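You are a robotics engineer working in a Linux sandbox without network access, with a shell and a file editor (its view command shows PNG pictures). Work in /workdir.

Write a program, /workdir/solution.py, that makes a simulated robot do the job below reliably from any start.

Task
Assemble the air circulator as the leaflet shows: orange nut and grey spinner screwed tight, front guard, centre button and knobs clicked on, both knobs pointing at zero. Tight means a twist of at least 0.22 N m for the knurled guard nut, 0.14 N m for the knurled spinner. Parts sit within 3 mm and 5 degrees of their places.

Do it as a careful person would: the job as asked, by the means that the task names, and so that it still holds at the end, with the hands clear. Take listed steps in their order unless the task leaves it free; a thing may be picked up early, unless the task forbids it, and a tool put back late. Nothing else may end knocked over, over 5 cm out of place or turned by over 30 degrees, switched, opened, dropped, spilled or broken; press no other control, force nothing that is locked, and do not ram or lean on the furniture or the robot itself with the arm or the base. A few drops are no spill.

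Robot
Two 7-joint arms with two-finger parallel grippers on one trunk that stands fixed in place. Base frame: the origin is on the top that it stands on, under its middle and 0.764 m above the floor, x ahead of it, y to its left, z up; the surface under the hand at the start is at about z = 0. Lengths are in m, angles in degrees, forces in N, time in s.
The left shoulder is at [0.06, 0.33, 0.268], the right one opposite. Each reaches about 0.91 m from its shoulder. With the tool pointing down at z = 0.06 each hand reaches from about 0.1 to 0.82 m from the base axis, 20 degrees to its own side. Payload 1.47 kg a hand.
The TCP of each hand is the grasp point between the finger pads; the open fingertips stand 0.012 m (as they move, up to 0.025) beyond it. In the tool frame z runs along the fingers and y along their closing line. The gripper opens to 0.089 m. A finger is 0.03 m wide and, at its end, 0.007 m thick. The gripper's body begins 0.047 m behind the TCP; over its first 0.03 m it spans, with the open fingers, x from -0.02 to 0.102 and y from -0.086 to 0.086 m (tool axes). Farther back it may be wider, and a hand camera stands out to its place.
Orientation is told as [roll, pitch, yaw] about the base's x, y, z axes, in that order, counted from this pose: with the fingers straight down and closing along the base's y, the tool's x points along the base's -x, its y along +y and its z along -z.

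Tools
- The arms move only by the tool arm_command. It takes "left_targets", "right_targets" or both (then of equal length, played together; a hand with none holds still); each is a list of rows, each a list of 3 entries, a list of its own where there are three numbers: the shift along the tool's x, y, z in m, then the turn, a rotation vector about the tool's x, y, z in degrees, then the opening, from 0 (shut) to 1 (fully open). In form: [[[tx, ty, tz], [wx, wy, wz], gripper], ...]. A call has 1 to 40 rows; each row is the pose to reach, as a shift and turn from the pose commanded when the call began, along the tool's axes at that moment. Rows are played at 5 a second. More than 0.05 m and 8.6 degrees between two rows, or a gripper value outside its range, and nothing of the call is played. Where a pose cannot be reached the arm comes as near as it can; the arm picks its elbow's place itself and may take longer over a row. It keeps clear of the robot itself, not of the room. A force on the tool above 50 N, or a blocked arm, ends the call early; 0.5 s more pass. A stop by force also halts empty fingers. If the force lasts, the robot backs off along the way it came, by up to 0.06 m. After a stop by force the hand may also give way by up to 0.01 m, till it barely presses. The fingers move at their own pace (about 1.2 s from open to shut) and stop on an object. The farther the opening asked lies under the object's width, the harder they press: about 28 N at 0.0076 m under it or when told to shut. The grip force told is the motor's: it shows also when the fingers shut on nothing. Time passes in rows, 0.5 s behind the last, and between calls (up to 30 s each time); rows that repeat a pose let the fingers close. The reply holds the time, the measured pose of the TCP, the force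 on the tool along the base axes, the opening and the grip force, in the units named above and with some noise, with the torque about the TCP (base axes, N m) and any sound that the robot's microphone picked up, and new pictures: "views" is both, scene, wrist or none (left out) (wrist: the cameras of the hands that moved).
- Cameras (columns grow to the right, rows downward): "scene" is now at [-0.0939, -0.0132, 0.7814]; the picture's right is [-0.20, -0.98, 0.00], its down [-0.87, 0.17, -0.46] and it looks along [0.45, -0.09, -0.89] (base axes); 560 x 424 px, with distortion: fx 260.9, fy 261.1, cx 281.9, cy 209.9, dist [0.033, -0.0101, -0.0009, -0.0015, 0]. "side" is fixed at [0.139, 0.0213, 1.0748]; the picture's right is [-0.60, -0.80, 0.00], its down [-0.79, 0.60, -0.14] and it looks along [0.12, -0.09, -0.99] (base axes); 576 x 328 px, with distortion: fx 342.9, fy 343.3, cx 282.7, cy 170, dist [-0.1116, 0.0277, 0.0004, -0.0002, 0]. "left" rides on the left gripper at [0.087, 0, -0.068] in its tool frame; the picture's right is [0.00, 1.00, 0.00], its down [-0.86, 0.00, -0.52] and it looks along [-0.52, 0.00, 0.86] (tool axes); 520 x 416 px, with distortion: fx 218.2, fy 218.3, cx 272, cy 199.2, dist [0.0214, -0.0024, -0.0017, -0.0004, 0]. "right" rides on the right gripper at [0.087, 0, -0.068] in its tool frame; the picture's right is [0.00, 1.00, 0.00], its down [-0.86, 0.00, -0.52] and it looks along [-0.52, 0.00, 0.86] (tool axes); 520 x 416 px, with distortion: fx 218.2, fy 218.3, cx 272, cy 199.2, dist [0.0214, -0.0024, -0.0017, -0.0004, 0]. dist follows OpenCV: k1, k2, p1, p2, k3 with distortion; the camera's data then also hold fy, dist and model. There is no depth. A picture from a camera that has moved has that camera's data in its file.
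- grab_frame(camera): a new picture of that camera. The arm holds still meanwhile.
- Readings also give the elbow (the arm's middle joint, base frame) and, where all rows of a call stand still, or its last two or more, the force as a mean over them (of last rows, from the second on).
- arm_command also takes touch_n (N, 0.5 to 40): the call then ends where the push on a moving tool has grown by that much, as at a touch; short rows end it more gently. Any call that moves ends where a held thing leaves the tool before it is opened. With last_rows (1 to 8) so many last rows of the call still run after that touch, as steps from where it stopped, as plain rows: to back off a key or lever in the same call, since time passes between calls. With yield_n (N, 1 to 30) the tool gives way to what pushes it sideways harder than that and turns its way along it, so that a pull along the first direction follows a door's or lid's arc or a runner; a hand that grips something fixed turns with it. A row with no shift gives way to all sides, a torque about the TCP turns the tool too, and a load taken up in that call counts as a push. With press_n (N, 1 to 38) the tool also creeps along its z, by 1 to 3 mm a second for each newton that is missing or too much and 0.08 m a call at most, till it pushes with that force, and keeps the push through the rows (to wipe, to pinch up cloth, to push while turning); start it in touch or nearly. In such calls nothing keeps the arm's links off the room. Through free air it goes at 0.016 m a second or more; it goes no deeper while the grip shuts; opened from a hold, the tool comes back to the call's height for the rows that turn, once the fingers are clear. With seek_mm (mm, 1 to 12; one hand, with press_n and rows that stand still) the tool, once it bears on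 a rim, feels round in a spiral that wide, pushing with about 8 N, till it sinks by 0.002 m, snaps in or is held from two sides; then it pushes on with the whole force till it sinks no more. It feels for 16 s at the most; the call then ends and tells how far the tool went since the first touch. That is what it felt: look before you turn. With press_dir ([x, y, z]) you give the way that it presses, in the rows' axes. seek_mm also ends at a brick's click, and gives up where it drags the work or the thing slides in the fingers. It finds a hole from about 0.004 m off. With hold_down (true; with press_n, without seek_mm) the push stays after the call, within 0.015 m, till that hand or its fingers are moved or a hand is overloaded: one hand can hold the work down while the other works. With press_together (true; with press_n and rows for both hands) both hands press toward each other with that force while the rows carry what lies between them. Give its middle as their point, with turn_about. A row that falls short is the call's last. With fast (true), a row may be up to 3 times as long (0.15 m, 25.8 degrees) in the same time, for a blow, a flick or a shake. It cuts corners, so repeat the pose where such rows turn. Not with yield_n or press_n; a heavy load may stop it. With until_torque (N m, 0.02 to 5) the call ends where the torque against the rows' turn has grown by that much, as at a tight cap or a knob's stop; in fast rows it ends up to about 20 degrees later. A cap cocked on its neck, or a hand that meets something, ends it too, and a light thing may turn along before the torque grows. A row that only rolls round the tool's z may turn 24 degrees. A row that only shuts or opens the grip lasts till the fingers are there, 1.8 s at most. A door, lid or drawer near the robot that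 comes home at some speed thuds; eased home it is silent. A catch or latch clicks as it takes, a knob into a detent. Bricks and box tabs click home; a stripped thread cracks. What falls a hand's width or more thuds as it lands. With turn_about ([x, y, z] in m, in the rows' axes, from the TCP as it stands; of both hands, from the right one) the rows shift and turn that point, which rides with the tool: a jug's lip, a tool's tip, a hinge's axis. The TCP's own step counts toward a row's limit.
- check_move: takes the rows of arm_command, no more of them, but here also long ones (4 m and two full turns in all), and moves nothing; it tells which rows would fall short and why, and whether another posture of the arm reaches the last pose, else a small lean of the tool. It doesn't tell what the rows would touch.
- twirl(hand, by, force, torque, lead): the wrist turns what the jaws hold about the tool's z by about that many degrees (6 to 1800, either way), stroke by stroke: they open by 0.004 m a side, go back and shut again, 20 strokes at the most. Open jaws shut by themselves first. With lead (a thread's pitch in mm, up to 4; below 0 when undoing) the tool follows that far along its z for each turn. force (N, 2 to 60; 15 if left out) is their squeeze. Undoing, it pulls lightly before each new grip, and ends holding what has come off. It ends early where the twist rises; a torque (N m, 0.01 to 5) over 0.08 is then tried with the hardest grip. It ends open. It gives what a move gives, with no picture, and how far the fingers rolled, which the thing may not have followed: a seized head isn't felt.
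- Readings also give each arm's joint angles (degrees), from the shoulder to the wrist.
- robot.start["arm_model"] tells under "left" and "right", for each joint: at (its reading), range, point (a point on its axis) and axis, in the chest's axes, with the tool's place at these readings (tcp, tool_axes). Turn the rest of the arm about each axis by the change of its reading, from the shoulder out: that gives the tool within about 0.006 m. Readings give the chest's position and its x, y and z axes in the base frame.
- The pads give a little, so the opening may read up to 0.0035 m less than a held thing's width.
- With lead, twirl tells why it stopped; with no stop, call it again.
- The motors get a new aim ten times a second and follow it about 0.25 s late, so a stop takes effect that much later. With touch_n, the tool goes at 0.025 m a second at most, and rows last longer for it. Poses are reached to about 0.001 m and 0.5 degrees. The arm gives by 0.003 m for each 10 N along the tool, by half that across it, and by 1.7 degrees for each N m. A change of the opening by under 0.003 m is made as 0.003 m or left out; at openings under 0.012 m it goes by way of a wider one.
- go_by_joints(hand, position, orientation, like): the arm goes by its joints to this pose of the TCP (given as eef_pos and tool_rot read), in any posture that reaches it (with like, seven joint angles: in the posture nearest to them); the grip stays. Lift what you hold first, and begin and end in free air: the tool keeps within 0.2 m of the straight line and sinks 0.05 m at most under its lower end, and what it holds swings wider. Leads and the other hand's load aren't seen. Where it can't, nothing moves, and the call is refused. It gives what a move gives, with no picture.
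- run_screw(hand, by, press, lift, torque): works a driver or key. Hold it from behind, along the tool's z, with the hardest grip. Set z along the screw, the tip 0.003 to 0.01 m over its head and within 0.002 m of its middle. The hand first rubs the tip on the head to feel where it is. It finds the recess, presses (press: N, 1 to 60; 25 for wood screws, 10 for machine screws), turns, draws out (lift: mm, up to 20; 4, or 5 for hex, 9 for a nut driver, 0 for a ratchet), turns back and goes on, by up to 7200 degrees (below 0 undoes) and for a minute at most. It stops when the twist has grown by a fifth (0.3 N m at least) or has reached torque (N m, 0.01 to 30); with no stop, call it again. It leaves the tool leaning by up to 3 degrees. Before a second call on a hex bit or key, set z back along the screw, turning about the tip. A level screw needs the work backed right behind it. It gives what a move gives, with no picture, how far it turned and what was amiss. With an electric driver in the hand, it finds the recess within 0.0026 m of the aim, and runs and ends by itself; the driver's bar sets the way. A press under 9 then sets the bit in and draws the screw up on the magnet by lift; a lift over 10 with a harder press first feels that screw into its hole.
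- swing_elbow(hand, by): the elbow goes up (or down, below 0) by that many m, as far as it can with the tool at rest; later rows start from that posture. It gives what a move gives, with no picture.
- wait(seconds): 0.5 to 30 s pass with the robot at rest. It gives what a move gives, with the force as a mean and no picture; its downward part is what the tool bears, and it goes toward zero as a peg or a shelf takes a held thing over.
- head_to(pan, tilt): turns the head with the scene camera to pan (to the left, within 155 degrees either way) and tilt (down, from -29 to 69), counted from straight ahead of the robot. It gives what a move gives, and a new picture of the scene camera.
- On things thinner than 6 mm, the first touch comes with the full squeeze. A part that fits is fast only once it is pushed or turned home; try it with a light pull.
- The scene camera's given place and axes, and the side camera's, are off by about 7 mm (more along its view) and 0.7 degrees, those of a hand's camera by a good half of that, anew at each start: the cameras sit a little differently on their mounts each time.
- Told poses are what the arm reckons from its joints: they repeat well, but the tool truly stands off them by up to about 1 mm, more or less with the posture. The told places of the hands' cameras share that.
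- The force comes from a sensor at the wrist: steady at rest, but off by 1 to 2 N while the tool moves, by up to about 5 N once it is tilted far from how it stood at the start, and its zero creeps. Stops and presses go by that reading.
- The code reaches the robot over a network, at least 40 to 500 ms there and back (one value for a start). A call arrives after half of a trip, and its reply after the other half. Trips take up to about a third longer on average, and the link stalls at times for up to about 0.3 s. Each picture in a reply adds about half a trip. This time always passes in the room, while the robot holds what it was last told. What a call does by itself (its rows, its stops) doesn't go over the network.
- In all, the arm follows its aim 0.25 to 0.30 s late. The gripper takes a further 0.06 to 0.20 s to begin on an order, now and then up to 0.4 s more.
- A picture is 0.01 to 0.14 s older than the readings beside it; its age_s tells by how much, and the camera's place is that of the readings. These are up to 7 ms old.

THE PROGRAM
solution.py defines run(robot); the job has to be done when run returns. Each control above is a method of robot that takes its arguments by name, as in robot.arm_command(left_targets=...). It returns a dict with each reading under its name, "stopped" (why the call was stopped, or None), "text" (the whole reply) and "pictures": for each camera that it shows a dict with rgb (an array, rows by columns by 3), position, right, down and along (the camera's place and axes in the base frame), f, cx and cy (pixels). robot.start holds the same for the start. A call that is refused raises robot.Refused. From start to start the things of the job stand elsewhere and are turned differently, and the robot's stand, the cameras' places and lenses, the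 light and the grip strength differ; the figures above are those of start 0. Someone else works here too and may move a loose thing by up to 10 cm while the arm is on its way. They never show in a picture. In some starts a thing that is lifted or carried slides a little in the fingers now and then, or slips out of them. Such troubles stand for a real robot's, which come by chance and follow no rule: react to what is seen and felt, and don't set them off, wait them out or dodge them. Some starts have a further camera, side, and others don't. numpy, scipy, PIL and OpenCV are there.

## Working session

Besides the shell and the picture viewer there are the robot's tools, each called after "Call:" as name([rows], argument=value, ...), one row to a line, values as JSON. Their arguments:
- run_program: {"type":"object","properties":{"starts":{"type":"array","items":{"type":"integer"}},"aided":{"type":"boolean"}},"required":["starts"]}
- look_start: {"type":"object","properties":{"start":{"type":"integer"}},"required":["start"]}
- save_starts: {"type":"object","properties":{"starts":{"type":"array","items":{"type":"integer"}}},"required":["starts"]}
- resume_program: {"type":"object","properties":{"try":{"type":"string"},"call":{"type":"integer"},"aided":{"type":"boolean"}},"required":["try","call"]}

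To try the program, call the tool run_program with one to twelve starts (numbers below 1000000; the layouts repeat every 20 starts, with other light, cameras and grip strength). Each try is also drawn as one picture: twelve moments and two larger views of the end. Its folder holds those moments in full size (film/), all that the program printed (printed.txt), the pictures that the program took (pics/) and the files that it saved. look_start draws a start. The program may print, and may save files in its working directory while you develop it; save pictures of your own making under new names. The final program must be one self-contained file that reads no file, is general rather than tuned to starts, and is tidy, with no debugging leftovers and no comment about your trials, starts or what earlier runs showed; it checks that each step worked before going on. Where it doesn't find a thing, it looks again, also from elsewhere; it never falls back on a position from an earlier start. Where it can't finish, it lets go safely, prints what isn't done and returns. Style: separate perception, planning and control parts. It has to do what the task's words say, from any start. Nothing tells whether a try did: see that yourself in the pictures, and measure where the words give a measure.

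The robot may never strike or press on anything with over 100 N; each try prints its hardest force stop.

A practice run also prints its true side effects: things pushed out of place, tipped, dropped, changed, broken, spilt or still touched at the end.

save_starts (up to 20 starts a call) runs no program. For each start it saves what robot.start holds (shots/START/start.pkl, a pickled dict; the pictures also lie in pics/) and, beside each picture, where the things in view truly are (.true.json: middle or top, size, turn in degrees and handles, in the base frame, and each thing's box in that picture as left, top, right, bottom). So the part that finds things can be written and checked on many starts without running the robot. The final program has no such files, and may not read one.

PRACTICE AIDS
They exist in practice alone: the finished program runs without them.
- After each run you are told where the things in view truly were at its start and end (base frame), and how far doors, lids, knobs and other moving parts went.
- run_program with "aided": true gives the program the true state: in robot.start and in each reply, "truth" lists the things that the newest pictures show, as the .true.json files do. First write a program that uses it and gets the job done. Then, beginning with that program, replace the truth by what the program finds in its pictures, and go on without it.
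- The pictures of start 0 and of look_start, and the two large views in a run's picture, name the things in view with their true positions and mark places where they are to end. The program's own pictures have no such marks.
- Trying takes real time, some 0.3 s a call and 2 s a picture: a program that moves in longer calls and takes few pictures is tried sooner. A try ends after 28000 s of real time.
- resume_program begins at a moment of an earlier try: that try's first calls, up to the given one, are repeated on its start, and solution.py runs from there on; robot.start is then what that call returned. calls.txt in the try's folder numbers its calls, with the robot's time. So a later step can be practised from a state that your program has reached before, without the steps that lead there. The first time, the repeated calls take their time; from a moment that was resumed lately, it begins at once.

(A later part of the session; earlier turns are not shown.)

Call:
run_program(starts=[300,301,302,303,304,305,306,307,308,309,310,311], aided=false)

```text
start 300: the program ran to its end; ended at 1203 s after 575 calls; force stops 0; side effects: none; picture: runs/067_start300/film.png
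truly, at the start (base frame, m): fan motor stand middle [0.272, -0.108, 0.082], turned -90.0 degrees; rear fan guard middle [0.361, 0.167, 0.032], turned -90.0 degrees; fan rotor middle [0.205, 0.054, 0.022], turned -90.0 degrees; knurled guard nut middle [0.305, -0.233, 0.015], turned -90.0 degrees; knurled spinner middle [0.21, -0.232, 0.019], turned -90.0 degrees; front fan guard middle [0.359, -0.378, 0.038], turned -90.0 degrees; centre button middle [0.204, -0.307, 0.017], turned -90.0 degrees; fan control knob middle [0.206, 0.183, 0.018], turned -90.0 degrees; fan control knob middle [0.204, -0.397, 0.018], turned -90.0 degrees; air circulator leaflet middle [0.593, -0.021, 0.133], turned -91.0 degrees; air circulator kit board middle [0.295, -0.108, 0.005], turned -90.0 degrees; spray bottle trigger middle [0.617, -0.666, 0.225], turned to -0.0 degrees (shut 0.0, open 20.0); rubber mallet middle [0.31, -0.6, 0.029], turned 6.0 degrees; right tool box catch middle [0.288, -0.777, 0.132], turned to 0.0 degrees (shut 0.0, open 100.0); tape measure middle [0.57, -0.325, 0.033], turned -60.0 degrees; left tool box catch middle [0.512, -0.777, 0.132], turned to 0.0 degrees (shut 0.0, open 100.0)
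truly, at the end (base frame, m): fan motor stand middle [0.27, -0.11, 0.082], turned -94.0 degrees; rear fan guard middle [0.309, -0.111, 0.122], turned 178.0 degrees; fan rotor middle [0.305, -0.114, 0.131], turned -122.0 degrees; knurled guard nut middle [0.309, -0.112, 0.108], turned 4.0 degrees; knurled spinner middle [0.309, -0.112, 0.154], turned -76.0 degrees; front fan guard middle [0.309, -0.111, 0.167], turned -40.0 degrees; centre button middle [0.309, -0.111, 0.195], turned -60.0 degrees; fan control knob middle [0.204, -0.074, 0.046], turned -94.0 degrees; fan control knob middle [0.2, -0.136, 0.046], turned -94.0 degrees; right tool box catch middle [0.288, -0.777, 0.132], turned to 0.0 degrees (shut 0.0, open 100.0); tool box lid middle [0.4, -0.887, 0.166], turned to -0.0 degrees (shut 0.0, open 105.0); yellow t-shirt middle [0.026, -0.777, 0.011], its own corners (two of the hem, then the upper outer ends) [[0.136, -0.75, 0.013], [0.135, -0.825, 0.008], [0.056, -0.844, 0.009], [0.055, -0.714, 0.011]], the middle of its top edge [0.138, -0.773, 0.009], 29% lying open; white side panel middle [0.402, 0.607, 0.107], turned -77.0 degrees; white side panel middle [0.364, 0.861, 0.116], turned -80.0 degrees
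truly, parts that move: spray bottle trigger turns from 0 (shut) to 20 (open) degrees: -0 at the start, -0 to -0 on the way, -0 at the end; right tool box catch turns from 0 (shut) to 100 (open) degrees: 0 at the start, 0 to 0 on the way, 0 at the end; left tool box catch turns from 0 (shut) to 100 (open) degrees: 0 at the start, 0 to 0 on the way, 0 at the end; tool box lid turns from 0 (shut) to 105 (open) degrees: -0 at the start, -0 to -0 on the way, -0 at the end
Mishap: the knob is not where it was.
The air circulator is assembled.

start 301: the program ran to its end; ended at 1014 s after 531 calls; force stops 0; side effects: none; picture: runs/067_start301/film.png
truly, at the start (base frame, m): fan motor stand middle [0.31, 0.05, 0.082], turned -90.0 degrees; rear fan guard middle [0.399, 0.325, 0.032], turned -90.0 degrees; fan rotor middle [0.243, 0.212, 0.022], turned -90.0 degrees; knurled guard nut middle [0.364, -0.081, 0.015], turned 111.0 degrees; knurled spinner middle [0.249, -0.075, 0.019], turned -90.0 degrees; front fan guard middle [0.399, -0.22, 0.038], turned -90.0 degrees; centre button middle [0.244, -0.15, 0.017], turned -90.0 degrees; fan control knob middle [0.244, 0.34, 0.018], turned -90.0 degrees; fan control knob middle [0.244, -0.24, 0.018], turned -90.0 degrees; tape measure middle [0.62, -0.175, 0.033], turned -60.0 degrees; air circulator kit board middle [0.334, 0.05, 0.005], turned -90.0 degrees; air circulator leaflet middle [0.631, 0.122, 0.133], turned -91.0 degrees; rubber mallet middle [0.36, -0.45, 0.029], turned 6.0 degrees; spray bottle trigger middle [0.667, -0.516, 0.225], turned to -0.0 degrees (shut 0.0, open 20.0); sponge middle [0.68, -0.38, 0.016]
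truly, at the end (base frame, m): fan motor stand middle [0.309, 0.05, 0.082], turned -90.0 degrees; rear fan guard middle [0.347, 0.051, 0.122], turned -139.0 degrees; fan rotor middle [0.344, 0.048, 0.131], turned -111.0 degrees; knurled guard nut middle [0.348, 0.05, 0.108], turned -148.0 degrees; knurled spinner middle [0.348, 0.05, 0.154], turned -34.0 degrees; front fan guard middle [0.347, 0.051, 0.167], turned -60.0 degrees; centre button middle [0.347, 0.051, 0.195], turned -72.0 degrees; fan control knob middle [0.241, 0.081, 0.046], turned -90.0 degrees; fan control knob middle [0.241, 0.019, 0.046], turned -91.0 degrees; right tool box catch middle [0.338, -0.627, 0.132], turned to 0.0 degrees (shut 0.0, open 100.0); yellow t-shirt middle [0.076, -0.627, 0.011], its own corners (two of the hem, then the upper outer ends) [[0.186, -0.6, 0.013], [0.185, -0.675, 0.008], [0.106, -0.694, 0.009], [0.106, -0.564, 0.011]], the middle of its top edge [0.188, -0.623, 0.009], 29% lying open; tool box lid middle [0.45, -0.737, 0.166], turned to -0.0 degrees (shut 0.0, open 105.0)
truly, parts that move: spray bottle trigger turns from 0 (shut) to 20 (open) degrees: -0 at the start, -0 to -0 on the way, -0 at the end; right tool box catch turns from 0 (shut) to 100 (open) degrees: 0 at the start, 0 to 0 on the way, 0 at the end; left tool box catch turns from 0 (shut) to 100 (open) degrees: 0 at the start, 0 to 0 on the way, 0 at the end; tool box lid turns from 0 (shut) to 105 (open) degrees: -0 at the start, -0 to -0 on the way, -0 at the end
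The air circulator is assembled.

start 302: the program ran to its end; ended at 1052 s after 526 calls; force stops 0; side effects: none; picture: runs/067_start302/film.png
truly, at the start (base frame, m): fan motor stand middle [0.276, 0.07, 0.082], turned -89.0 degrees; rear fan guard middle [0.362, 0.345, 0.032], turned -89.0 degrees; fan rotor middle [0.207, 0.231, 0.022], turned -89.0 degrees; knurled guard nut middle [0.31, -0.055, 0.015], turned -89.0 degrees; knurled spinner middle [0.215, -0.056, 0.019], turned -89.0 degrees; front fan guard middle [0.366, -0.199, 0.038], turned -89.0 degrees; centre button middle [0.211, -0.131, 0.017], turned -89.0 degrees; fan control knob middle [0.207, 0.359, 0.018], turned -89.0 degrees; fan control knob middle [0.212, -0.221, 0.018], turned -89.0 degrees; air circulator leaflet middle [0.586, 0.144, 0.133], turned -90.0 degrees; rubber mallet middle [0.31, -0.4, 0.029], turned 6.0 degrees; air circulator kit board middle [0.299, 0.07, 0.005], turned -89.0 degrees; tape measure middle [0.57, -0.125, 0.033], turned -60.0 degrees; spray bottle trigger middle [0.617, -0.466, 0.225], turned to -0.0 degrees (shut 0.0, open 20.0); right tool box catch middle [0.288, -0.577, 0.132], turned to 0.0 degrees (shut 0.0, open 100.0); sponge middle [0.63, -0.33, 0.016]
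truly, at the end (base frame, m): fan motor stand middle [0.276, 0.07, 0.082], turned -90.0 degrees; rear fan guard middle [0.314, 0.071, 0.122], turned -139.0 degrees; fan rotor middle [0.31, 0.068, 0.131], turned -121.0 degrees; knurled guard nut middle [0.314, 0.07, 0.108], turned -102.0 degrees; knurled spinner middle [0.314, 0.07, 0.154], turned -41.0 degrees; front fan guard middle [0.314, 0.071, 0.167], turned -41.0 degrees; centre button middle [0.314, 0.071, 0.195], turned -82.0 degrees; fan control knob middle [0.207, 0.039, 0.046], turned -89.0 degrees; fan control knob middle [0.208, 0.101, 0.046], turned -91.0 degrees; right tool box catch middle [0.288, -0.577, 0.132], turned to 0.0 degrees (shut 0.0, open 100.0); tool box lid middle [0.4, -0.687, 0.166], turned to -0.0 degrees (shut 0.0, open 105.0); yellow t-shirt middle [0.027, -0.577, 0.011], its own corners (two of the hem, then the upper outer ends) [[0.136, -0.55, 0.013], [0.135, -0.625, 0.008], [0.056, -0.644, 0.009], [0.056, -0.514, 0.011]], the middle of its top edge [0.138, -0.573, 0.009], 29% lying open; white side panel middle [0.401, 0.807, 0.107], turned -77.0 degrees
truly, parts that move: spray bottle trigger turns from 0 (shut) to 20 (open) degrees: -0 at the start, -0 to -0 on the way, -0 at the end; right tool box catch turns from 0 (shut) to 100 (open) degrees: 0 at the start, 0 to 0 on the way, 0 at the end; left tool box catch turns from 0 (shut) to 100 (open) degrees: 0 at the start, 0 to 0 on the way, 0 at the end; tool box lid turns from 0 (shut) to 105 (open) degrees: -0 at the start, -0 to -0 on the way, -0 at the end
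Mishap: the front guard slipped out of the fingers.
The air circulator is assembled.

start 303: the program ran to its end; ended at 1465 s after 748 calls; force stops 0; side effects: none; picture: runs/067_start303/film.png
truly, at the start (base frame, m): fan motor stand middle [0.44, 0.091, 0.082], turned -13.0 degrees; rear fan guard middle [0.412, 0.304, 0.032], turned -91.0 degrees; fan rotor middle [0.254, 0.195, 0.022], turned -91.0 degrees; knurled guard nut middle [0.347, -0.094, 0.015], turned -91.0 degrees; knurled spinner middle [0.252, -0.092, 0.019], turned -91.0 degrees; front fan guard middle [0.399, -0.24, 0.038], turned -91.0 degrees; centre button middle [0.246, -0.167, 0.017], turned -91.0 degrees; fan control knob middle [0.257, 0.323, 0.018], turned -91.0 degrees; fan control knob middle [0.244, -0.257, 0.018], turned -91.0 degrees; air circulator kit board middle [0.34, 0.031, 0.005], turned -91.0 degrees; air circulator leaflet middle [0.641, 0.094, 0.133], turned -89.0 degrees; rubber mallet middle [0.36, -0.45, 0.029], turned 6.0 degrees; tape measure middle [0.62, -0.175, 0.033], turned -60.0 degrees
truly, at the end (base frame, m): fan motor stand middle [0.437, 0.091, 0.082], turned -13.0 degrees; rear fan guard middle [0.446, 0.128, 0.122], turned -100.0 degrees; fan rotor middle [0.446, 0.125, 0.131], turned -64.0 degrees; knurled guard nut middle [0.446, 0.129, 0.108], turned -69.0 degrees; knurled spinner middle [0.446, 0.129, 0.154], turned -46.0 degrees; front fan guard middle [0.446, 0.128, 0.167], turned -61.0 degrees; centre button middle [0.446, 0.128, 0.195], turned -48.0 degrees; fan control knob middle [0.392, 0.032, 0.046], turned -12.0 degrees; fan control knob middle [0.452, 0.018, 0.046], turned -13.0 degrees; right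 tool box catch middle [0.338, -0.627, 0.132], turned to 0.0 degrees (shut 0.0, open 100.0); yellow t-shirt middle [0.076, -0.627, 0.011], its own corners (two of the hem, then the upper outer ends) [[0.186, -0.6, 0.013], [0.185, -0.675, 0.008], [0.106, -0.694, 0.009], [0.106, -0.564, 0.011]], the middle of its top edge [0.188, -0.623, 0.009], 29% lying open; tool box lid middle [0.45, -0.737, 0.166], turned to -0.0 degrees (shut 0.0, open 105.0)
truly, parts that move: spray bottle trigger turns from 0 (shut) to 20 (open) degrees: -0 at the start, -0 to -0 on the way, -0 at the end; right tool box catch turns from 0 (shut) to 100 (open) degrees: 0 at the start, 0 to 0 on the way, 0 at the end; left tool box catch turns from 0 (shut) to 100 (open) degrees: 0 at the start, 0 to 0 on the way, 0 at the end; tool box lid turns from 0 (shut) to 105 (open) degrees: -0 at the start, -0 to -0 on the way, -0 at the end
Mishap: the centre button has moved.
Mishap: the centre button did not click.
Mishap: the centre button slipped out of the fingers.
The air circulator is assembled.

start 304: the program ran to its end; ended at 1065 s after 550 calls; force stops 0; side effects: none; picture: runs/067_start304/film.png
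truly, at the start (base frame, m): fan motor stand middle [0.274, 0.084, 0.082], turned -90.0 degrees; rear fan guard middle [0.364, 0.359, 0.032], turned -90.0 degrees; fan rotor middle [0.208, 0.246, 0.022], turned -90.0 degrees; knurled guard nut middle [0.306, -0.041, 0.015], turned -90.0 degrees; knurled spinner middle [0.211, -0.04, 0.019], turned -90.0 degrees; front fan guard middle [0.361, -0.186, 0.038], turned -90.0 degrees; centre button middle [0.206, -0.115, 0.017], turned -90.0 degrees; fan control knob middle [0.209, 0.375, 0.018], turned -90.0 degrees; fan control knob middle [0.206, -0.205, 0.018], turned -90.0 degrees; air circulator leaflet middle [0.583, 0.16, 0.133], turned -90.0 degrees; air circulator kit board middle [0.297, 0.084, 0.005], turned -90.0 degrees; tape measure middle [0.57, -0.125, 0.033], turned -60.0 degrees; rubber mallet middle [0.31, -0.4, 0.029], turned 6.0 degrees; spray bottle trigger middle [0.617, -0.466, 0.225], turned to -0.0 degrees (shut 0.0, open 20.0); blue cloth middle [0.45, 0.545, 0.012], its own corners [[0.405, 0.594, 0.003], [0.401, 0.584, 0.009], [0.385, 0.574, 0.009], [0.403, 0.592, 0.021]], 29% lying open
truly, at the end (base frame, m): fan motor stand middle [0.276, 0.086, 0.082], turned -90.0 degrees; rear fan guard middle [0.315, 0.086, 0.122], turned -138.0 degrees; fan rotor middle [0.31, 0.084, 0.131], turned -110.0 degrees; knurled guard nut middle [0.314, 0.086, 0.108], turned -73.0 degrees; knurled spinner middle [0.314, 0.086, 0.154], turned -32.0 degrees; front fan guard middle [0.315, 0.086, 0.167], turned -61.0 degrees; centre button middle [0.315, 0.086, 0.195], turned -60.0 degrees; fan control knob middle [0.207, 0.055, 0.046], turned -89.0 degrees; fan control knob middle [0.207, 0.117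, 0.046], turned -90.0 degrees; right tool box catch middle [0.288, -0.577, 0.132], turned to 0.0 degrees (shut 0.0, open 100.0); tool box lid middle [0.4, -0.687, 0.166], turned to -0.0 degrees (shut 0.0, open 105.0); yellow t-shirt middle [0.026, -0.577, 0.011], its own corners (two of the hem, then the upper outer ends) [[0.136, -0.55, 0.013], [0.135, -0.625, 0.008], [0.056, -0.644, 0.009], [0.056, -0.514, 0.011]], the middle of its top edge [0.138, -0.573, 0.009], 29% lying open; white side panel middle [0.402, 0.807, 0.107], turned -77.0 degrees
truly, parts that move: spray bottle trigger turns from 0 (shut) to 20 (open) degrees: -0 at the start, -0 to -0 on the way, -0 at the end; left tool box catch turns from 0 (shut) to 100 (open) degrees: 0 at the start, 0 to 0 on the way, 0 at the end; right tool box catch turns from 0 (shut) to 100 (open) degrees: 0 at the start, 0 to 0 on the way, 0 at the end; tool box lid turns from 0 (shut) to 105 (open) degrees: -0 at the start, -0 to -0 on the way, -0 at the end
The air circulator is assembled.

start 305: the program ran to its end; ended at 1211 s after 628 calls; force stops 0; side effects: none; picture: runs/067_start305/film.png
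truly, at the start (base frame, m): fan motor stand middle [0.322, 0.042, 0.082], turned -90.0 degrees; rear fan guard middle [0.412, 0.316, 0.032], turned -90.0 degrees; fan rotor middle [0.256, 0.204, 0.022], turned -90.0 degrees; knurled guard nut middle [0.354, -0.084, 0.015], turned -90.0 degrees; knurled spinner middle [0.259, -0.083, 0.019], turned -90.0 degrees; front fan guard middle [0.408, -0.229, 0.038], turned -90.0 degrees; centre button middle [0.254, -0.158, 0.017], turned -90.0 degrees; fan control knob middle [0.257, 0.332, 0.018], turned -90.0 degrees; fan control knob middle [0.253, -0.248, 0.018], turned -90.0 degrees; air circulator kit board middle [0.345, 0.041, 0.005], turned -90.0 degrees; tape measure middle [0.62, -0.175, 0.033], turned -60.0 degrees; rubber mallet middle [0.36, -0.45, 0.029], turned 6.0 degrees; air circulator leaflet middle [0.637, 0.103, 0.133], turned -91.0 degrees; spray bottle trigger middle [0.667, -0.516, 0.225], turned to -0.0 degrees (shut 0.0, open 20.0); sponge middle [0.68, -0.38, 0.016]; right tool box catch middle [0.338, -0.627, 0.132], turned to 0.0 degrees (shut 0.0, open 100.0)
truly, at the end (base frame, m): fan motor stand middle [0.321, 0.042, 0.082], turned -90.0 degrees; rear fan guard middle [0.36, 0.04, 0.122], turned -130.0 degrees; fan rotor middle [0.356, 0.039, 0.131], turned -113.0 degrees; knurled guard nut middle [0.36, 0.041, 0.108], turned 26.0 degrees; knurled spinner middle [0.36, 0.041, 0.154], turned -31.0 degrees; front fan guard middle [0.359, 0.04, 0.167], turned -60.0 degrees; centre button middle [0.359, 0.04, 0.195], turned -81.0 degrees; fan control knob middle [0.253, 0.073, 0.046], turned -91.0 degrees; fan control knob middle [0.253, 0.011, 0.046], turned -91.0 degrees; right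 tool box catch middle [0.338, -0.627, 0.132], turned to 0.0 degrees (shut 0.0, open 100.0); yellow t-shirt middle [0.076, -0.627, 0.011], its own corners (two of the hem, then the upper outer ends) [[0.186, -0.6, 0.013], [0.185, -0.675, 0.008], [0.106, -0.694, 0.009], [0.106, -0.564, 0.011]], the middle of its top edge [0.188, -0.623, 0.009], 29% lying open; tool box lid middle [0.45, -0.737, 0.166], turned to -0.0 degrees (shut 0.0, open 105.0)
truly, parts that move: spray bottle trigger turns from 0 (shut) to 20 (open) degrees: -0 at the start, -0 to -0 on the way, -0 at the end; right tool box catch turns from 0 (shut) to 100 (open) degrees: 0 at the start, 0 to 0 on the way, 0 at the end; left tool box catch turns from 0 (shut) to 100 (open) degrees: 0 at the start, 0 to 0 on the way, 0 at the end; tool box lid turns from 0 (shut) to 105 (open) degrees: -0 at the start, -0 to -0 on the way, -0 at the end
The air circulator is assembled.

start 306: the program ran to its end; ended at 1111 s after 533 calls; force stops 0; side effects: none; picture: runs/067_start306/film.png
truly, at the start (base frame, m): fan motor stand middle [0.32, -0.07, 0.082], turned -90.0 degrees; rear fan guard middle [0.41, 0.204, 0.032], turned -90.0 degrees; fan rotor middle [0.254, 0.092, 0.022], turned -90.0 degrees; knurled guard nut middle [0.369, -0.211, 0.015], turned 89.0 degrees; knurled spinner middle [0.257, -0.195, 0.019], turned -90.0 degrees; front fan guard middle [0.406, -0.341, 0.038], turned -90.0 degrees; centre button middle [0.251, -0.27, 0.017], turned -90.0 degrees; fan control knob middle [0.255, 0.22, 0.018], turned -90.0 degrees; fan control knob middle [0.251, -0.36, 0.018], turned -90.0 degrees; air circulator leaflet middle [0.638, -0.001, 0.133], turned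 -87.0 degrees; rubber mallet middle [0.36, -0.55, 0.029], turned 6.0 degrees; right tool box catch middle [0.338, -0.727, 0.132], turned to 0.0 degrees (shut 0.0, open 100.0); air circulator kit board middle [0.343, -0.07, 0.005], turned -90.0 degrees; spray bottle trigger middle [0.667, -0.616, 0.225], turned to -0.0 degrees (shut 0.0, open 20.0); left tool box catch middle [0.562, -0.727, 0.132], turned to 0.0 degrees (shut 0.0, open 100.0); tool box lid middle [0.45, -0.837, 0.166], turned to -0.0 degrees (shut 0.0, open 105.0)
truly, at the end (base frame, m): fan motor stand middle [0.318, -0.072, 0.082], turned -92.0 degrees; rear fan guard middle [0.357, -0.073, 0.122], turned 174.0 degrees; fan rotor middle [0.353, -0.074, 0.131], turned -124.0 degrees; knurled guard nut middle [0.357, -0.073, 0.108], turned 171.0 degrees; knurled spinner middle [0.357, -0.073, 0.154], turned -42.0 degrees; front fan guard middle [0.357, -0.073, 0.167], turned -51.0 degrees; centre button middle [0.357, -0.073, 0.195], turned -70.0 degrees; fan control knob middle [0.249, -0.101, 0.046], turned -91.0 degrees; fan control knob middle [0.251, -0.039, 0.046], turned -92.0 degrees; right tool box catch middle [0.338, -0.727, 0.132], turned to 0.0 degrees (shut 0.0, open 100.0); yellow t-shirt middle [0.077, -0.727, 0.011], its own corners (two of the hem, then the upper outer ends) [[0.186, -0.7, 0.013], [0.185, -0.775, 0.008], [0.106, -0.794, 0.009], [0.106, -0.664, 0.011]], the middle of its top edge [0.188, -0.723, 0.009], 29% lying open; tool box lid middle [0.45, -0.837, 0.166], turned to -0.0 degrees (shut 0.0, open 105.0); clear screwdriver middle [0.283, 0.704, 0.006], turned -87.0 degrees
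truly, parts that move: right tool box catch turns from 0 (shut) to 100 (open) degrees: 0 at the start, 0 to 0 on the way, 0 at the end; spray bottle trigger turns from 0 (shut) to 20 (open) degrees: -0 at the start, -0 to -0 on the way, -0 at the end; left tool box catch turns from 0 (shut) to 100 (open) degrees: 0 at the start, 0 to 0 on the way, 0 at the end; tool box lid turns from 0 (shut) to 105 (open) degrees: -0 at the start, -0 to -0 on the way, -0 at the end
Mishap: the rear guard slipped out of the fingers.
The air circulator is assembled.

start 307: the program ran to its end; ended at 1169 s after 623 calls; force stops 0; side effects: none; picture: runs/067_start307/film.png
truly, at the start (base frame, m): fan motor stand middle [0.32, 0.041, 0.082], turned -91.0 degrees; rear fan guard middle [0.413, 0.314, 0.032], turned -91.0 degrees; fan rotor middle [0.256, 0.203, 0.022], turned -91.0 degrees; knurled guard nut middle [0.352, -0.085, 0.015], turned -91.0 degrees; knurled spinner middle [0.257, -0.083, 0.019], turned -91.0 degrees; front fan guard middle [0.404, -0.231, 0.038], turned -91.0 degrees; centre button middle [0.25, -0.158, 0.017], turned -91.0 degrees; fan control knob middle [0.258, 0.332, 0.018], turned -91.0 degrees; fan control knob middle [0.249, -0.248, 0.018], turned -91.0 degrees; air circulator kit board middle [0.344, 0.04, 0.005], turned -91.0 degrees; air circulator leaflet middle [0.634, 0.101, 0.133], turned -91.0 degrees; rubber mallet middle [0.36, -0.45, 0.029], turned 6.0 degrees; tape measure middle [0.62, -0.175, 0.033], turned -60.0 degrees; right tool box catch middle [0.338, -0.627, 0.132], turned to 0.0 degrees (shut 0.0, open 100.0)
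truly, at the end (base frame, m): fan motor stand middle [0.321, 0.043, 0.082], turned -94.0 degrees; rear fan guard middle [0.36, 0.041, 0.122], turned -134.0 degrees; fan rotor middle [0.355, 0.039, 0.131], turned -111.0 degrees; knurled guard nut middle [0.359, 0.041, 0.108], turned 24.0 degrees; knurled spinner middle [0.359, 0.041, 0.154], turned -34.0 degrees; front fan guard middle [0.36, 0.041, 0.167], turned -61.0 degrees; centre button middle [0.36, 0.041, 0.195], turned -82.0 degrees; fan control knob middle [0.255, 0.08, 0.046], turned -94.0 degrees; fan control knob middle [0.25, 0.018, 0.046], turned -95.0 degrees; right tool box catch middle [0.338, -0.627, 0.132], turned to 0.0 degrees (shut 0.0, open 100.0); yellow t-shirt middle [0.076, -0.627, 0.011], its own corners (two of the hem, then the upper outer ends) [[0.186, -0.6, 0.013], [0.185, -0.675, 0.008], [0.106, -0.694, 0.009], [0.106, -0.564, 0.011]], the middle of its top edge [0.188, -0.623, 0.009], 29% lying open; tool box lid middle [0.45, -0.737, 0.166], turned to -0.0 degrees (shut 0.0, open 105.0)
truly, parts that move: right tool box catch turns from 0 (shut) to 100 (open) degrees: 0 at the start, 0 to 0 on the way, 0 at the end; left tool box catch turns from 0 (shut) to 100 (open) degrees: 0 at the start, 0 to 0 on the way, 0 at the end; tool box lid turns from 0 (shut) to 105 (open) degrees: -0 at the start, -0 to -0 on the way, -0 at the end; spray bottle trigger turns from 0 (shut) to 20 (open) degrees: -0 at the start, -0 to -0 on the way, -0 at the end
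The air circulator is assembled.

start 308: the program ran to its end; ended at 1221 s after 579 calls; force stops 0; side effects: none; picture: runs/067_start308/film.png
truly, at the start (base frame, m): fan motor stand middle [0.289, -0.077, 0.082], turned -84.0 degrees; rear fan guard middle [0.41, 0.195, 0.032], turned -90.0 degrees; fan rotor middle [0.254, 0.082, 0.022], turned -90.0 degrees; knurled guard nut middle [0.355, -0.205, 0.015], turned -90.0 degrees; knurled spinner middle [0.26, -0.205, 0.019], turned -90.0 degrees; front fan guard middle [0.41, -0.35, 0.038], turned -90.0 degrees; centre button middle [0.255, -0.28, 0.017], turned -90.0 degrees; fan control knob middle [0.255, 0.21, 0.018], turned -90.0 degrees; fan control knob middle [0.255, -0.37, 0.018], turned -90.0 degrees; rubber mallet middle [0.36, -0.55, 0.029], turned 6.0 degrees; right tool box catch middle [0.338, -0.727, 0.132], turned to 0.0 degrees (shut 0.0, open 100.0); spray bottle trigger middle [0.667, -0.616, 0.225], turned to -0.0 degrees (shut 0.0, open 20.0); left tool box catch middle [0.562, -0.727, 0.132], turned to 0.0 degrees (shut 0.0, open 100.0); air circulator kit board middle [0.345, -0.08, 0.005], turned -90.0 degrees; air circulator leaflet middle [0.635, 0.0, 0.133], turned -90.0 degrees; tool box lid middle [0.45, -0.837, 0.166], turned to -0.0 degrees (shut 0.0, open 105.0)
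truly, at the end (base frame, m): fan motor stand middle [0.287, -0.08, 0.082], turned -85.0 degrees; rear fan guard middle [0.325, -0.078, 0.122], turned 168.0 degrees; fan rotor middle [0.321, -0.079, 0.131], turned -111.0 degrees; knurled guard nut middle [0.325, -0.077, 0.108], turned 56.0 degrees; knurled spinner middle [0.325, -0.077, 0.154], turned -65.0 degrees; front fan guard middle [0.325, -0.078, 0.167], turned -51.0 degrees; centre button middle [0.325, -0.078, 0.195], turned -60.0 degrees; fan control knob middle [0.216, -0.055, 0.046], turned -85.0 degrees; fan control knob middle [0.221, -0.116, 0.046], turned -85.0 degrees; right tool box catch middle [0.338, -0.727, 0.132], turned to 0.0 degrees (shut 0.0, open 100.0); yellow t-shirt middle [0.076, -0.727, 0.011], its own corners (two of the hem, then the upper outer ends) [[0.186, -0.7, 0.013], [0.185, -0.775, 0.008], [0.106, -0.794, 0.009], [0.105, -0.664, 0.011]], the middle of its top edge [0.188, -0.723, 0.009], 29% lying open; tool box lid middle [0.45, -0.837, 0.166], turned to -0.0 degrees (shut 0.0, open 105.0)
truly, parts that move: right tool box catch turns from 0 (shut) to 100 (open) degrees: 0 at the start, 0 to 0 on the way, 0 at the end; spray bottle trigger turns from 0 (shut) to 20 (open) degrees: -0 at the start, -0 to -0 on the way, -0 at the end; left tool box catch turns from 0 (shut) to 100 (open) degrees: 0 at the start, 0 to 0 on the way, 0 at the end; tool box lid turns from 0 (shut) to 105 (open) degrees: -0 at the start, -0 to -0 on the way, -0 at the end
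Mishap: the knob has moved.
Mishap: the knob has moved.
Mishap: the guard nut slipped out of the fingers.
The air circulator is assembled.

start 309: the program ran to its end; ended at 1206 s after 631 calls; force stops 0; side effects: none; picture: runs/067_start309/film.png
truly, at the start (base frame, m): fan motor stand middle [0.272, 0.07, 0.082], turned -90.0 degrees; rear fan guard middle [0.36, 0.345, 0.032], turned -90.0 degrees; fan rotor middle [0.204, 0.232, 0.022], turned -90.0 degrees; knurled guard nut middle [0.289, -0.038, 0.015], turned -171.0 degrees; knurled spinner middle [0.21, -0.055, 0.019], turned -90.0 degrees; front fan guard middle [0.36, -0.2, 0.038], turned -90.0 degrees; centre button middle [0.205, -0.13, 0.017], turned -90.0 degrees; fan control knob middle [0.205, 0.36, 0.018], turned -90.0 degrees; fan control knob middle [0.205, -0.22, 0.018], turned -90.0 degrees; spray bottle trigger middle [0.617, -0.466, 0.225], turned to -0.0 degrees (shut 0.0, open 20.0); rubber mallet middle [0.31, -0.4, 0.029], turned 6.0 degrees; air circulator leaflet middle [0.583, 0.148, 0.133], turned -91.0 degrees; tape measure middle [0.57, -0.125, 0.033], turned -60.0 degrees; air circulator kit board middle [0.295, 0.07, 0.005], turned -90.0 degrees; sponge middle [0.63, -0.33, 0.016]; left tool box catch middle [0.512, -0.577, 0.132], turned to 0.0 degrees (shut 0.0, open 100.0)
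truly, at the end (base frame, m): fan motor stand middle [0.269, 0.069, 0.082], turned -91.0 degrees; rear fan guard middle [0.307, 0.068, 0.122], turned -140.0 degrees; fan rotor middle [0.303, 0.067, 0.131], turned -123.0 degrees; knurled guard nut middle [0.307, 0.069, 0.108], turned -132.0 degrees; knurled spinner middle [0.307, 0.069, 0.154], turned -41.0 degrees; front fan guard middle [0.307, 0.068, 0.167], turned -50.0 degrees; centre button middle [0.307, 0.068, 0.195], turned -80.0 degrees; fan control knob middle [0.201, 0.102, 0.046], turned -91.0 degrees; fan control knob middle [0.2, 0.04, 0.046], turned -91.0 degrees; right tool box catch middle [0.288, -0.577, 0.132], turned to 0.0 degrees (shut 0.0, open 100.0); tool box lid middle [0.4, -0.687, 0.166], turned to -0.0 degrees (shut 0.0, open 105.0); yellow t-shirt middle [0.026, -0.577, 0.011], its own corners (two of the hem, then the upper outer ends) [[0.136, -0.55, 0.013], [0.135, -0.625, 0.008], [0.056, -0.644, 0.009], [0.056, -0.514, 0.011]], the middle of its top edge [0.138, -0.573, 0.009], 29% lying open; white side panel middle [0.402, 0.807, 0.107], turned -77.0 degrees
truly, parts that move: spray bottle trigger turns from 0 (shut) to 20 (open) degrees: -0 at the start, -0 to -0 on the way, -0 at the end; left tool box catch turns from 0 (shut) to 100 (open) degrees: 0 at the start, 0 to 0 on the way, 0 at the end; right tool box catch turns from 0 (shut) to 100 (open) degrees: 0 at the start, 0 to 0 on the way, 0 at the end; tool box lid turns from 0 (shut) to 105 (open) degrees: -0 at the start, -0 to -0 on the way, -0 at the end
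Mishap: the knob has moved.
Mishap: the knob has moved.
The air circulator is assembled.

start 310: the program ran to its end; ended at 1008 s after 522 calls; force stops 0; side effects: none; picture: runs/067_start310/film.png
truly, at the start (base frame, m): fan motor stand middle [0.313, -0.17, 0.082], turned -89.0 degrees; rear fan guard middle [0.399, 0.106, 0.032], turned -89.0 degrees; fan rotor middle [0.244, -0.009, 0.022], turned -89.0 degrees; knurled guard nut middle [0.348, -0.294, 0.015], turned -89.0 degrees; knurled spinner middle [0.253, -0.296, 0.019], turned -89.0 degrees; front fan guard middle [0.405, -0.439, 0.038], turned -89.0 degrees; centre button middle [0.249, -0.371, 0.017], turned -89.0 degrees; fan control knob middle [0.243, 0.119, 0.018], turned -89.0 degrees; fan control knob middle [0.25, -0.461, 0.018], turned -89.0 degrees; air circulator leaflet middle [0.643, -0.058, 0.133], turned -91.0 degrees; air circulator kit board middle [0.337, -0.17, 0.005], turned -89.0 degrees; rubber mallet middle [0.36, -0.65, 0.029], turned 6.0 degrees; right tool box catch middle [0.338, -0.827, 0.132], turned to 0.0 degrees (shut 0.0, open 100.0); tape measure middle [0.62, -0.375, 0.033], turned -60.0 degrees
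truly, at the end (base frame, m): fan motor stand middle [0.31, -0.172, 0.082], turned -93.0 degrees; rear fan guard middle [0.348, -0.175, 0.122], turned -93.0 degrees; fan rotor middle [0.344, -0.176, 0.131], turned -120.0 degrees; knurled guard nut middle [0.348, -0.174, 0.108], turned -31.0 degrees; knurled spinner middle [0.348, -0.174, 0.154], turned -87.0 degrees; front fan guard middle [0.348, -0.175, 0.167], turned -39.0 degrees; centre button middle [0.348, -0.175, 0.195], turned -49.0 degrees; fan control knob middle [0.243, -0.138, 0.046], turned -93.0 degrees; fan control knob middle [0.24, -0.2, 0.046], turned -94.0 degrees; right tool box catch middle [0.338, -0.827, 0.132], turned to 0.0 degrees (shut 0.0, open 100.0); yellow t-shirt middle [0.076, -0.827, 0.011], its own corners (two of the hem, then the upper outer ends) [[0.186, -0.8, 0.013], [0.185, -0.875, 0.008], [0.106, -0.894, 0.009], [0.105, -0.764, 0.011]], the middle of its top edge [0.188, -0.823, 0.009], 29% lying open; white side panel middle [0.414, 0.811, 0.116], turned -80.0 degrees
truly, parts that move: right tool box catch turns from 0 (shut) to 100 (open) degrees: 0 at the start, 0 to 0 on the way, 0 at the end; left tool box catch turns from 0 (shut) to 100 (open) degrees: 0 at the start, 0 to 0 on the way, 0 at the end; tool box lid turns from 0 (shut) to 105 (open) degrees: -0 at the start, -0 to -0 on the way, -0 at the end; spray bottle trigger turns from 0 (shut) to 20 (open) degrees: -0 at the start, -0 to -0 on the way, -0 at the end
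The air circulator is assembled.

start 311: the program ran to its end; ended at 1050 s after 530 calls; force stops 0; side effects: none; picture: runs/067_start311/film.png
truly, at the start (base frame, m): fan motor stand middle [0.278, -0.161, 0.082], turned -90.0 degrees; rear fan guard middle [0.367, 0.114, 0.032], turned -90.0 degrees; fan rotor middle [0.211, 0.001, 0.022], turned -90.0 degrees; knurled guard nut middle [0.311, -0.286, 0.015], turned -90.0 degrees; knurled spinner middle [0.216, -0.286, 0.019], turned -90.0 degrees; front fan guard middle [0.366, -0.431, 0.038], turned -90.0 degrees; centre button middle [0.211, -0.361, 0.017], turned -90.0 degrees; fan control knob middle [0.212, 0.129, 0.018], turned -90.0 degrees; fan control knob middle [0.211, -0.451, 0.018], turned -90.0 degrees; air circulator leaflet middle [0.596, -0.079, 0.133], turned -90.0 degrees; spray bottle trigger middle [0.617, -0.716, 0.225], turned to -0.0 degrees (shut 0.0, open 20.0); air circulator kit board middle [0.301, -0.161, 0.005], turned -90.0 degrees; rubber mallet middle [0.31, -0.65, 0.029], turned 6.0 degrees; tape measure middle [0.57, -0.375, 0.033], turned -60.0 degrees; sponge middle [0.63, -0.58, 0.016]; left tool box catch middle [0.512, -0.827, 0.132], turned to 0.0 degrees (shut 0.0, open 100.0)
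truly, at the end (base frame, m): fan motor stand middle [0.277, -0.162, 0.082], turned -94.0 degrees; rear fan guard middle [0.316, -0.165, 0.122], turned -93.0 degrees; fan rotor middle [0.311, -0.166, 0.131], turned -121.0 degrees; knurled guard nut middle [0.315, -0.164, 0.108], turned -25.0 degrees; knurled spinner middle [0.315, -0.164, 0.154], turned 129.0 degrees; front fan guard middle [0.316, -0.165, 0.167], turned -41.0 degrees; centre button middle [0.316, -0.165, 0.195], turned -49.0 degrees; fan control knob middle [0.21, -0.126, 0.046], turned -93.0 degrees; fan control knob middle [0.206, -0.188, 0.046], turned -94.0 degrees; right tool box catch middle [0.288, -0.827, 0.132], turned to 0.0 degrees (shut 0.0, open 100.0); white side panel middle [0.364, 0.812, 0.116], turned -80.0 degrees; clear screwdriver middle [0.233, 0.604, 0.006], turned -87.0 degrees; white side panel middle [0.401, 0.557, 0.107], turned -77.0 degrees; yellow t-shirt middle [0.027, -0.827, 0.011], its own corners (two of the hem, then the upper outer ends) [[0.136, -0.8, 0.013], [0.135, -0.875, 0.008], [0.056, -0.894, 0.009], [0.056, -0.764, 0.011]], the middle of its top edge [0.138, -0.823, 0.009], 29% lying open
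truly, parts that move: spray bottle trigger turns from 0 (shut) to 20 (open) degrees: -0 at the start, -0 to -0 on the way, -0 at the end; left tool box catch turns from 0 (shut) to 100 (open) degrees: 0 at the start, 0 to 0 on the way, 0 at the end; tool box lid turns from 0 (shut) to 105 (open) degrees: -0 at the start, -0 to -0 on the way, -0 at the end; right tool box catch turns from 0 (shut) to 100 (open) degrees: 0 at the start, 0 to 0 on the way, 0 at the end
The air circulator is assembled.
```

```bash
cd /workdir && cat src_067/*.py | cmp - solution.py && echo same; wc -l solution.py; ls runs | tail -15; cat mk.sh
```

```text
same
2217 solution.py
064_start154
065_start160
066_start156
067_start300
067_start301
067_start302
067_start303
067_start304
067_start305
067_start306
067_start307
067_start308
067_start309
067_start310
067_start311
cat src/*.py > final.py; if [ "$1" = final ]; then cp final.py solution.py; else cat final.py dev/hooks.py > solution.py; fi; python -m py_compile solution.py && wc -l final.py
```

View /workdir/runs/067_start303/film.png

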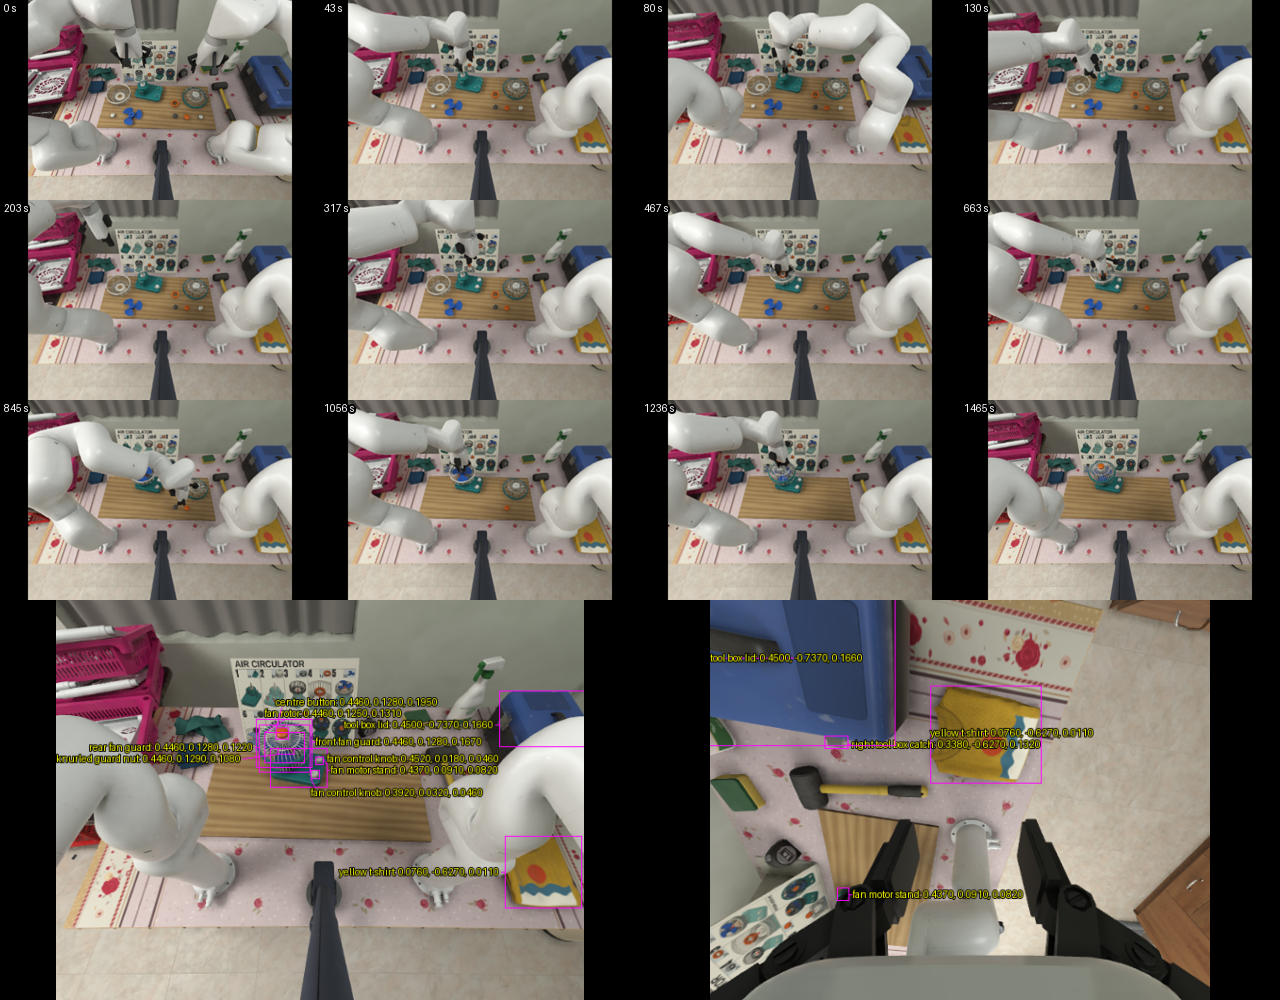

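```bash
cd /workdir && ls runs/067_start303 && cat runs/067_start303/printed.txt | head -60
```

```text
calls.txt
film
film.png
pics
printed.txt
solution.py
Mishap: the centre button has moved.
Mishap: the centre button did not click.
Mishap: the centre button slipped out of the fingers.
The air circulator is assembled.
```

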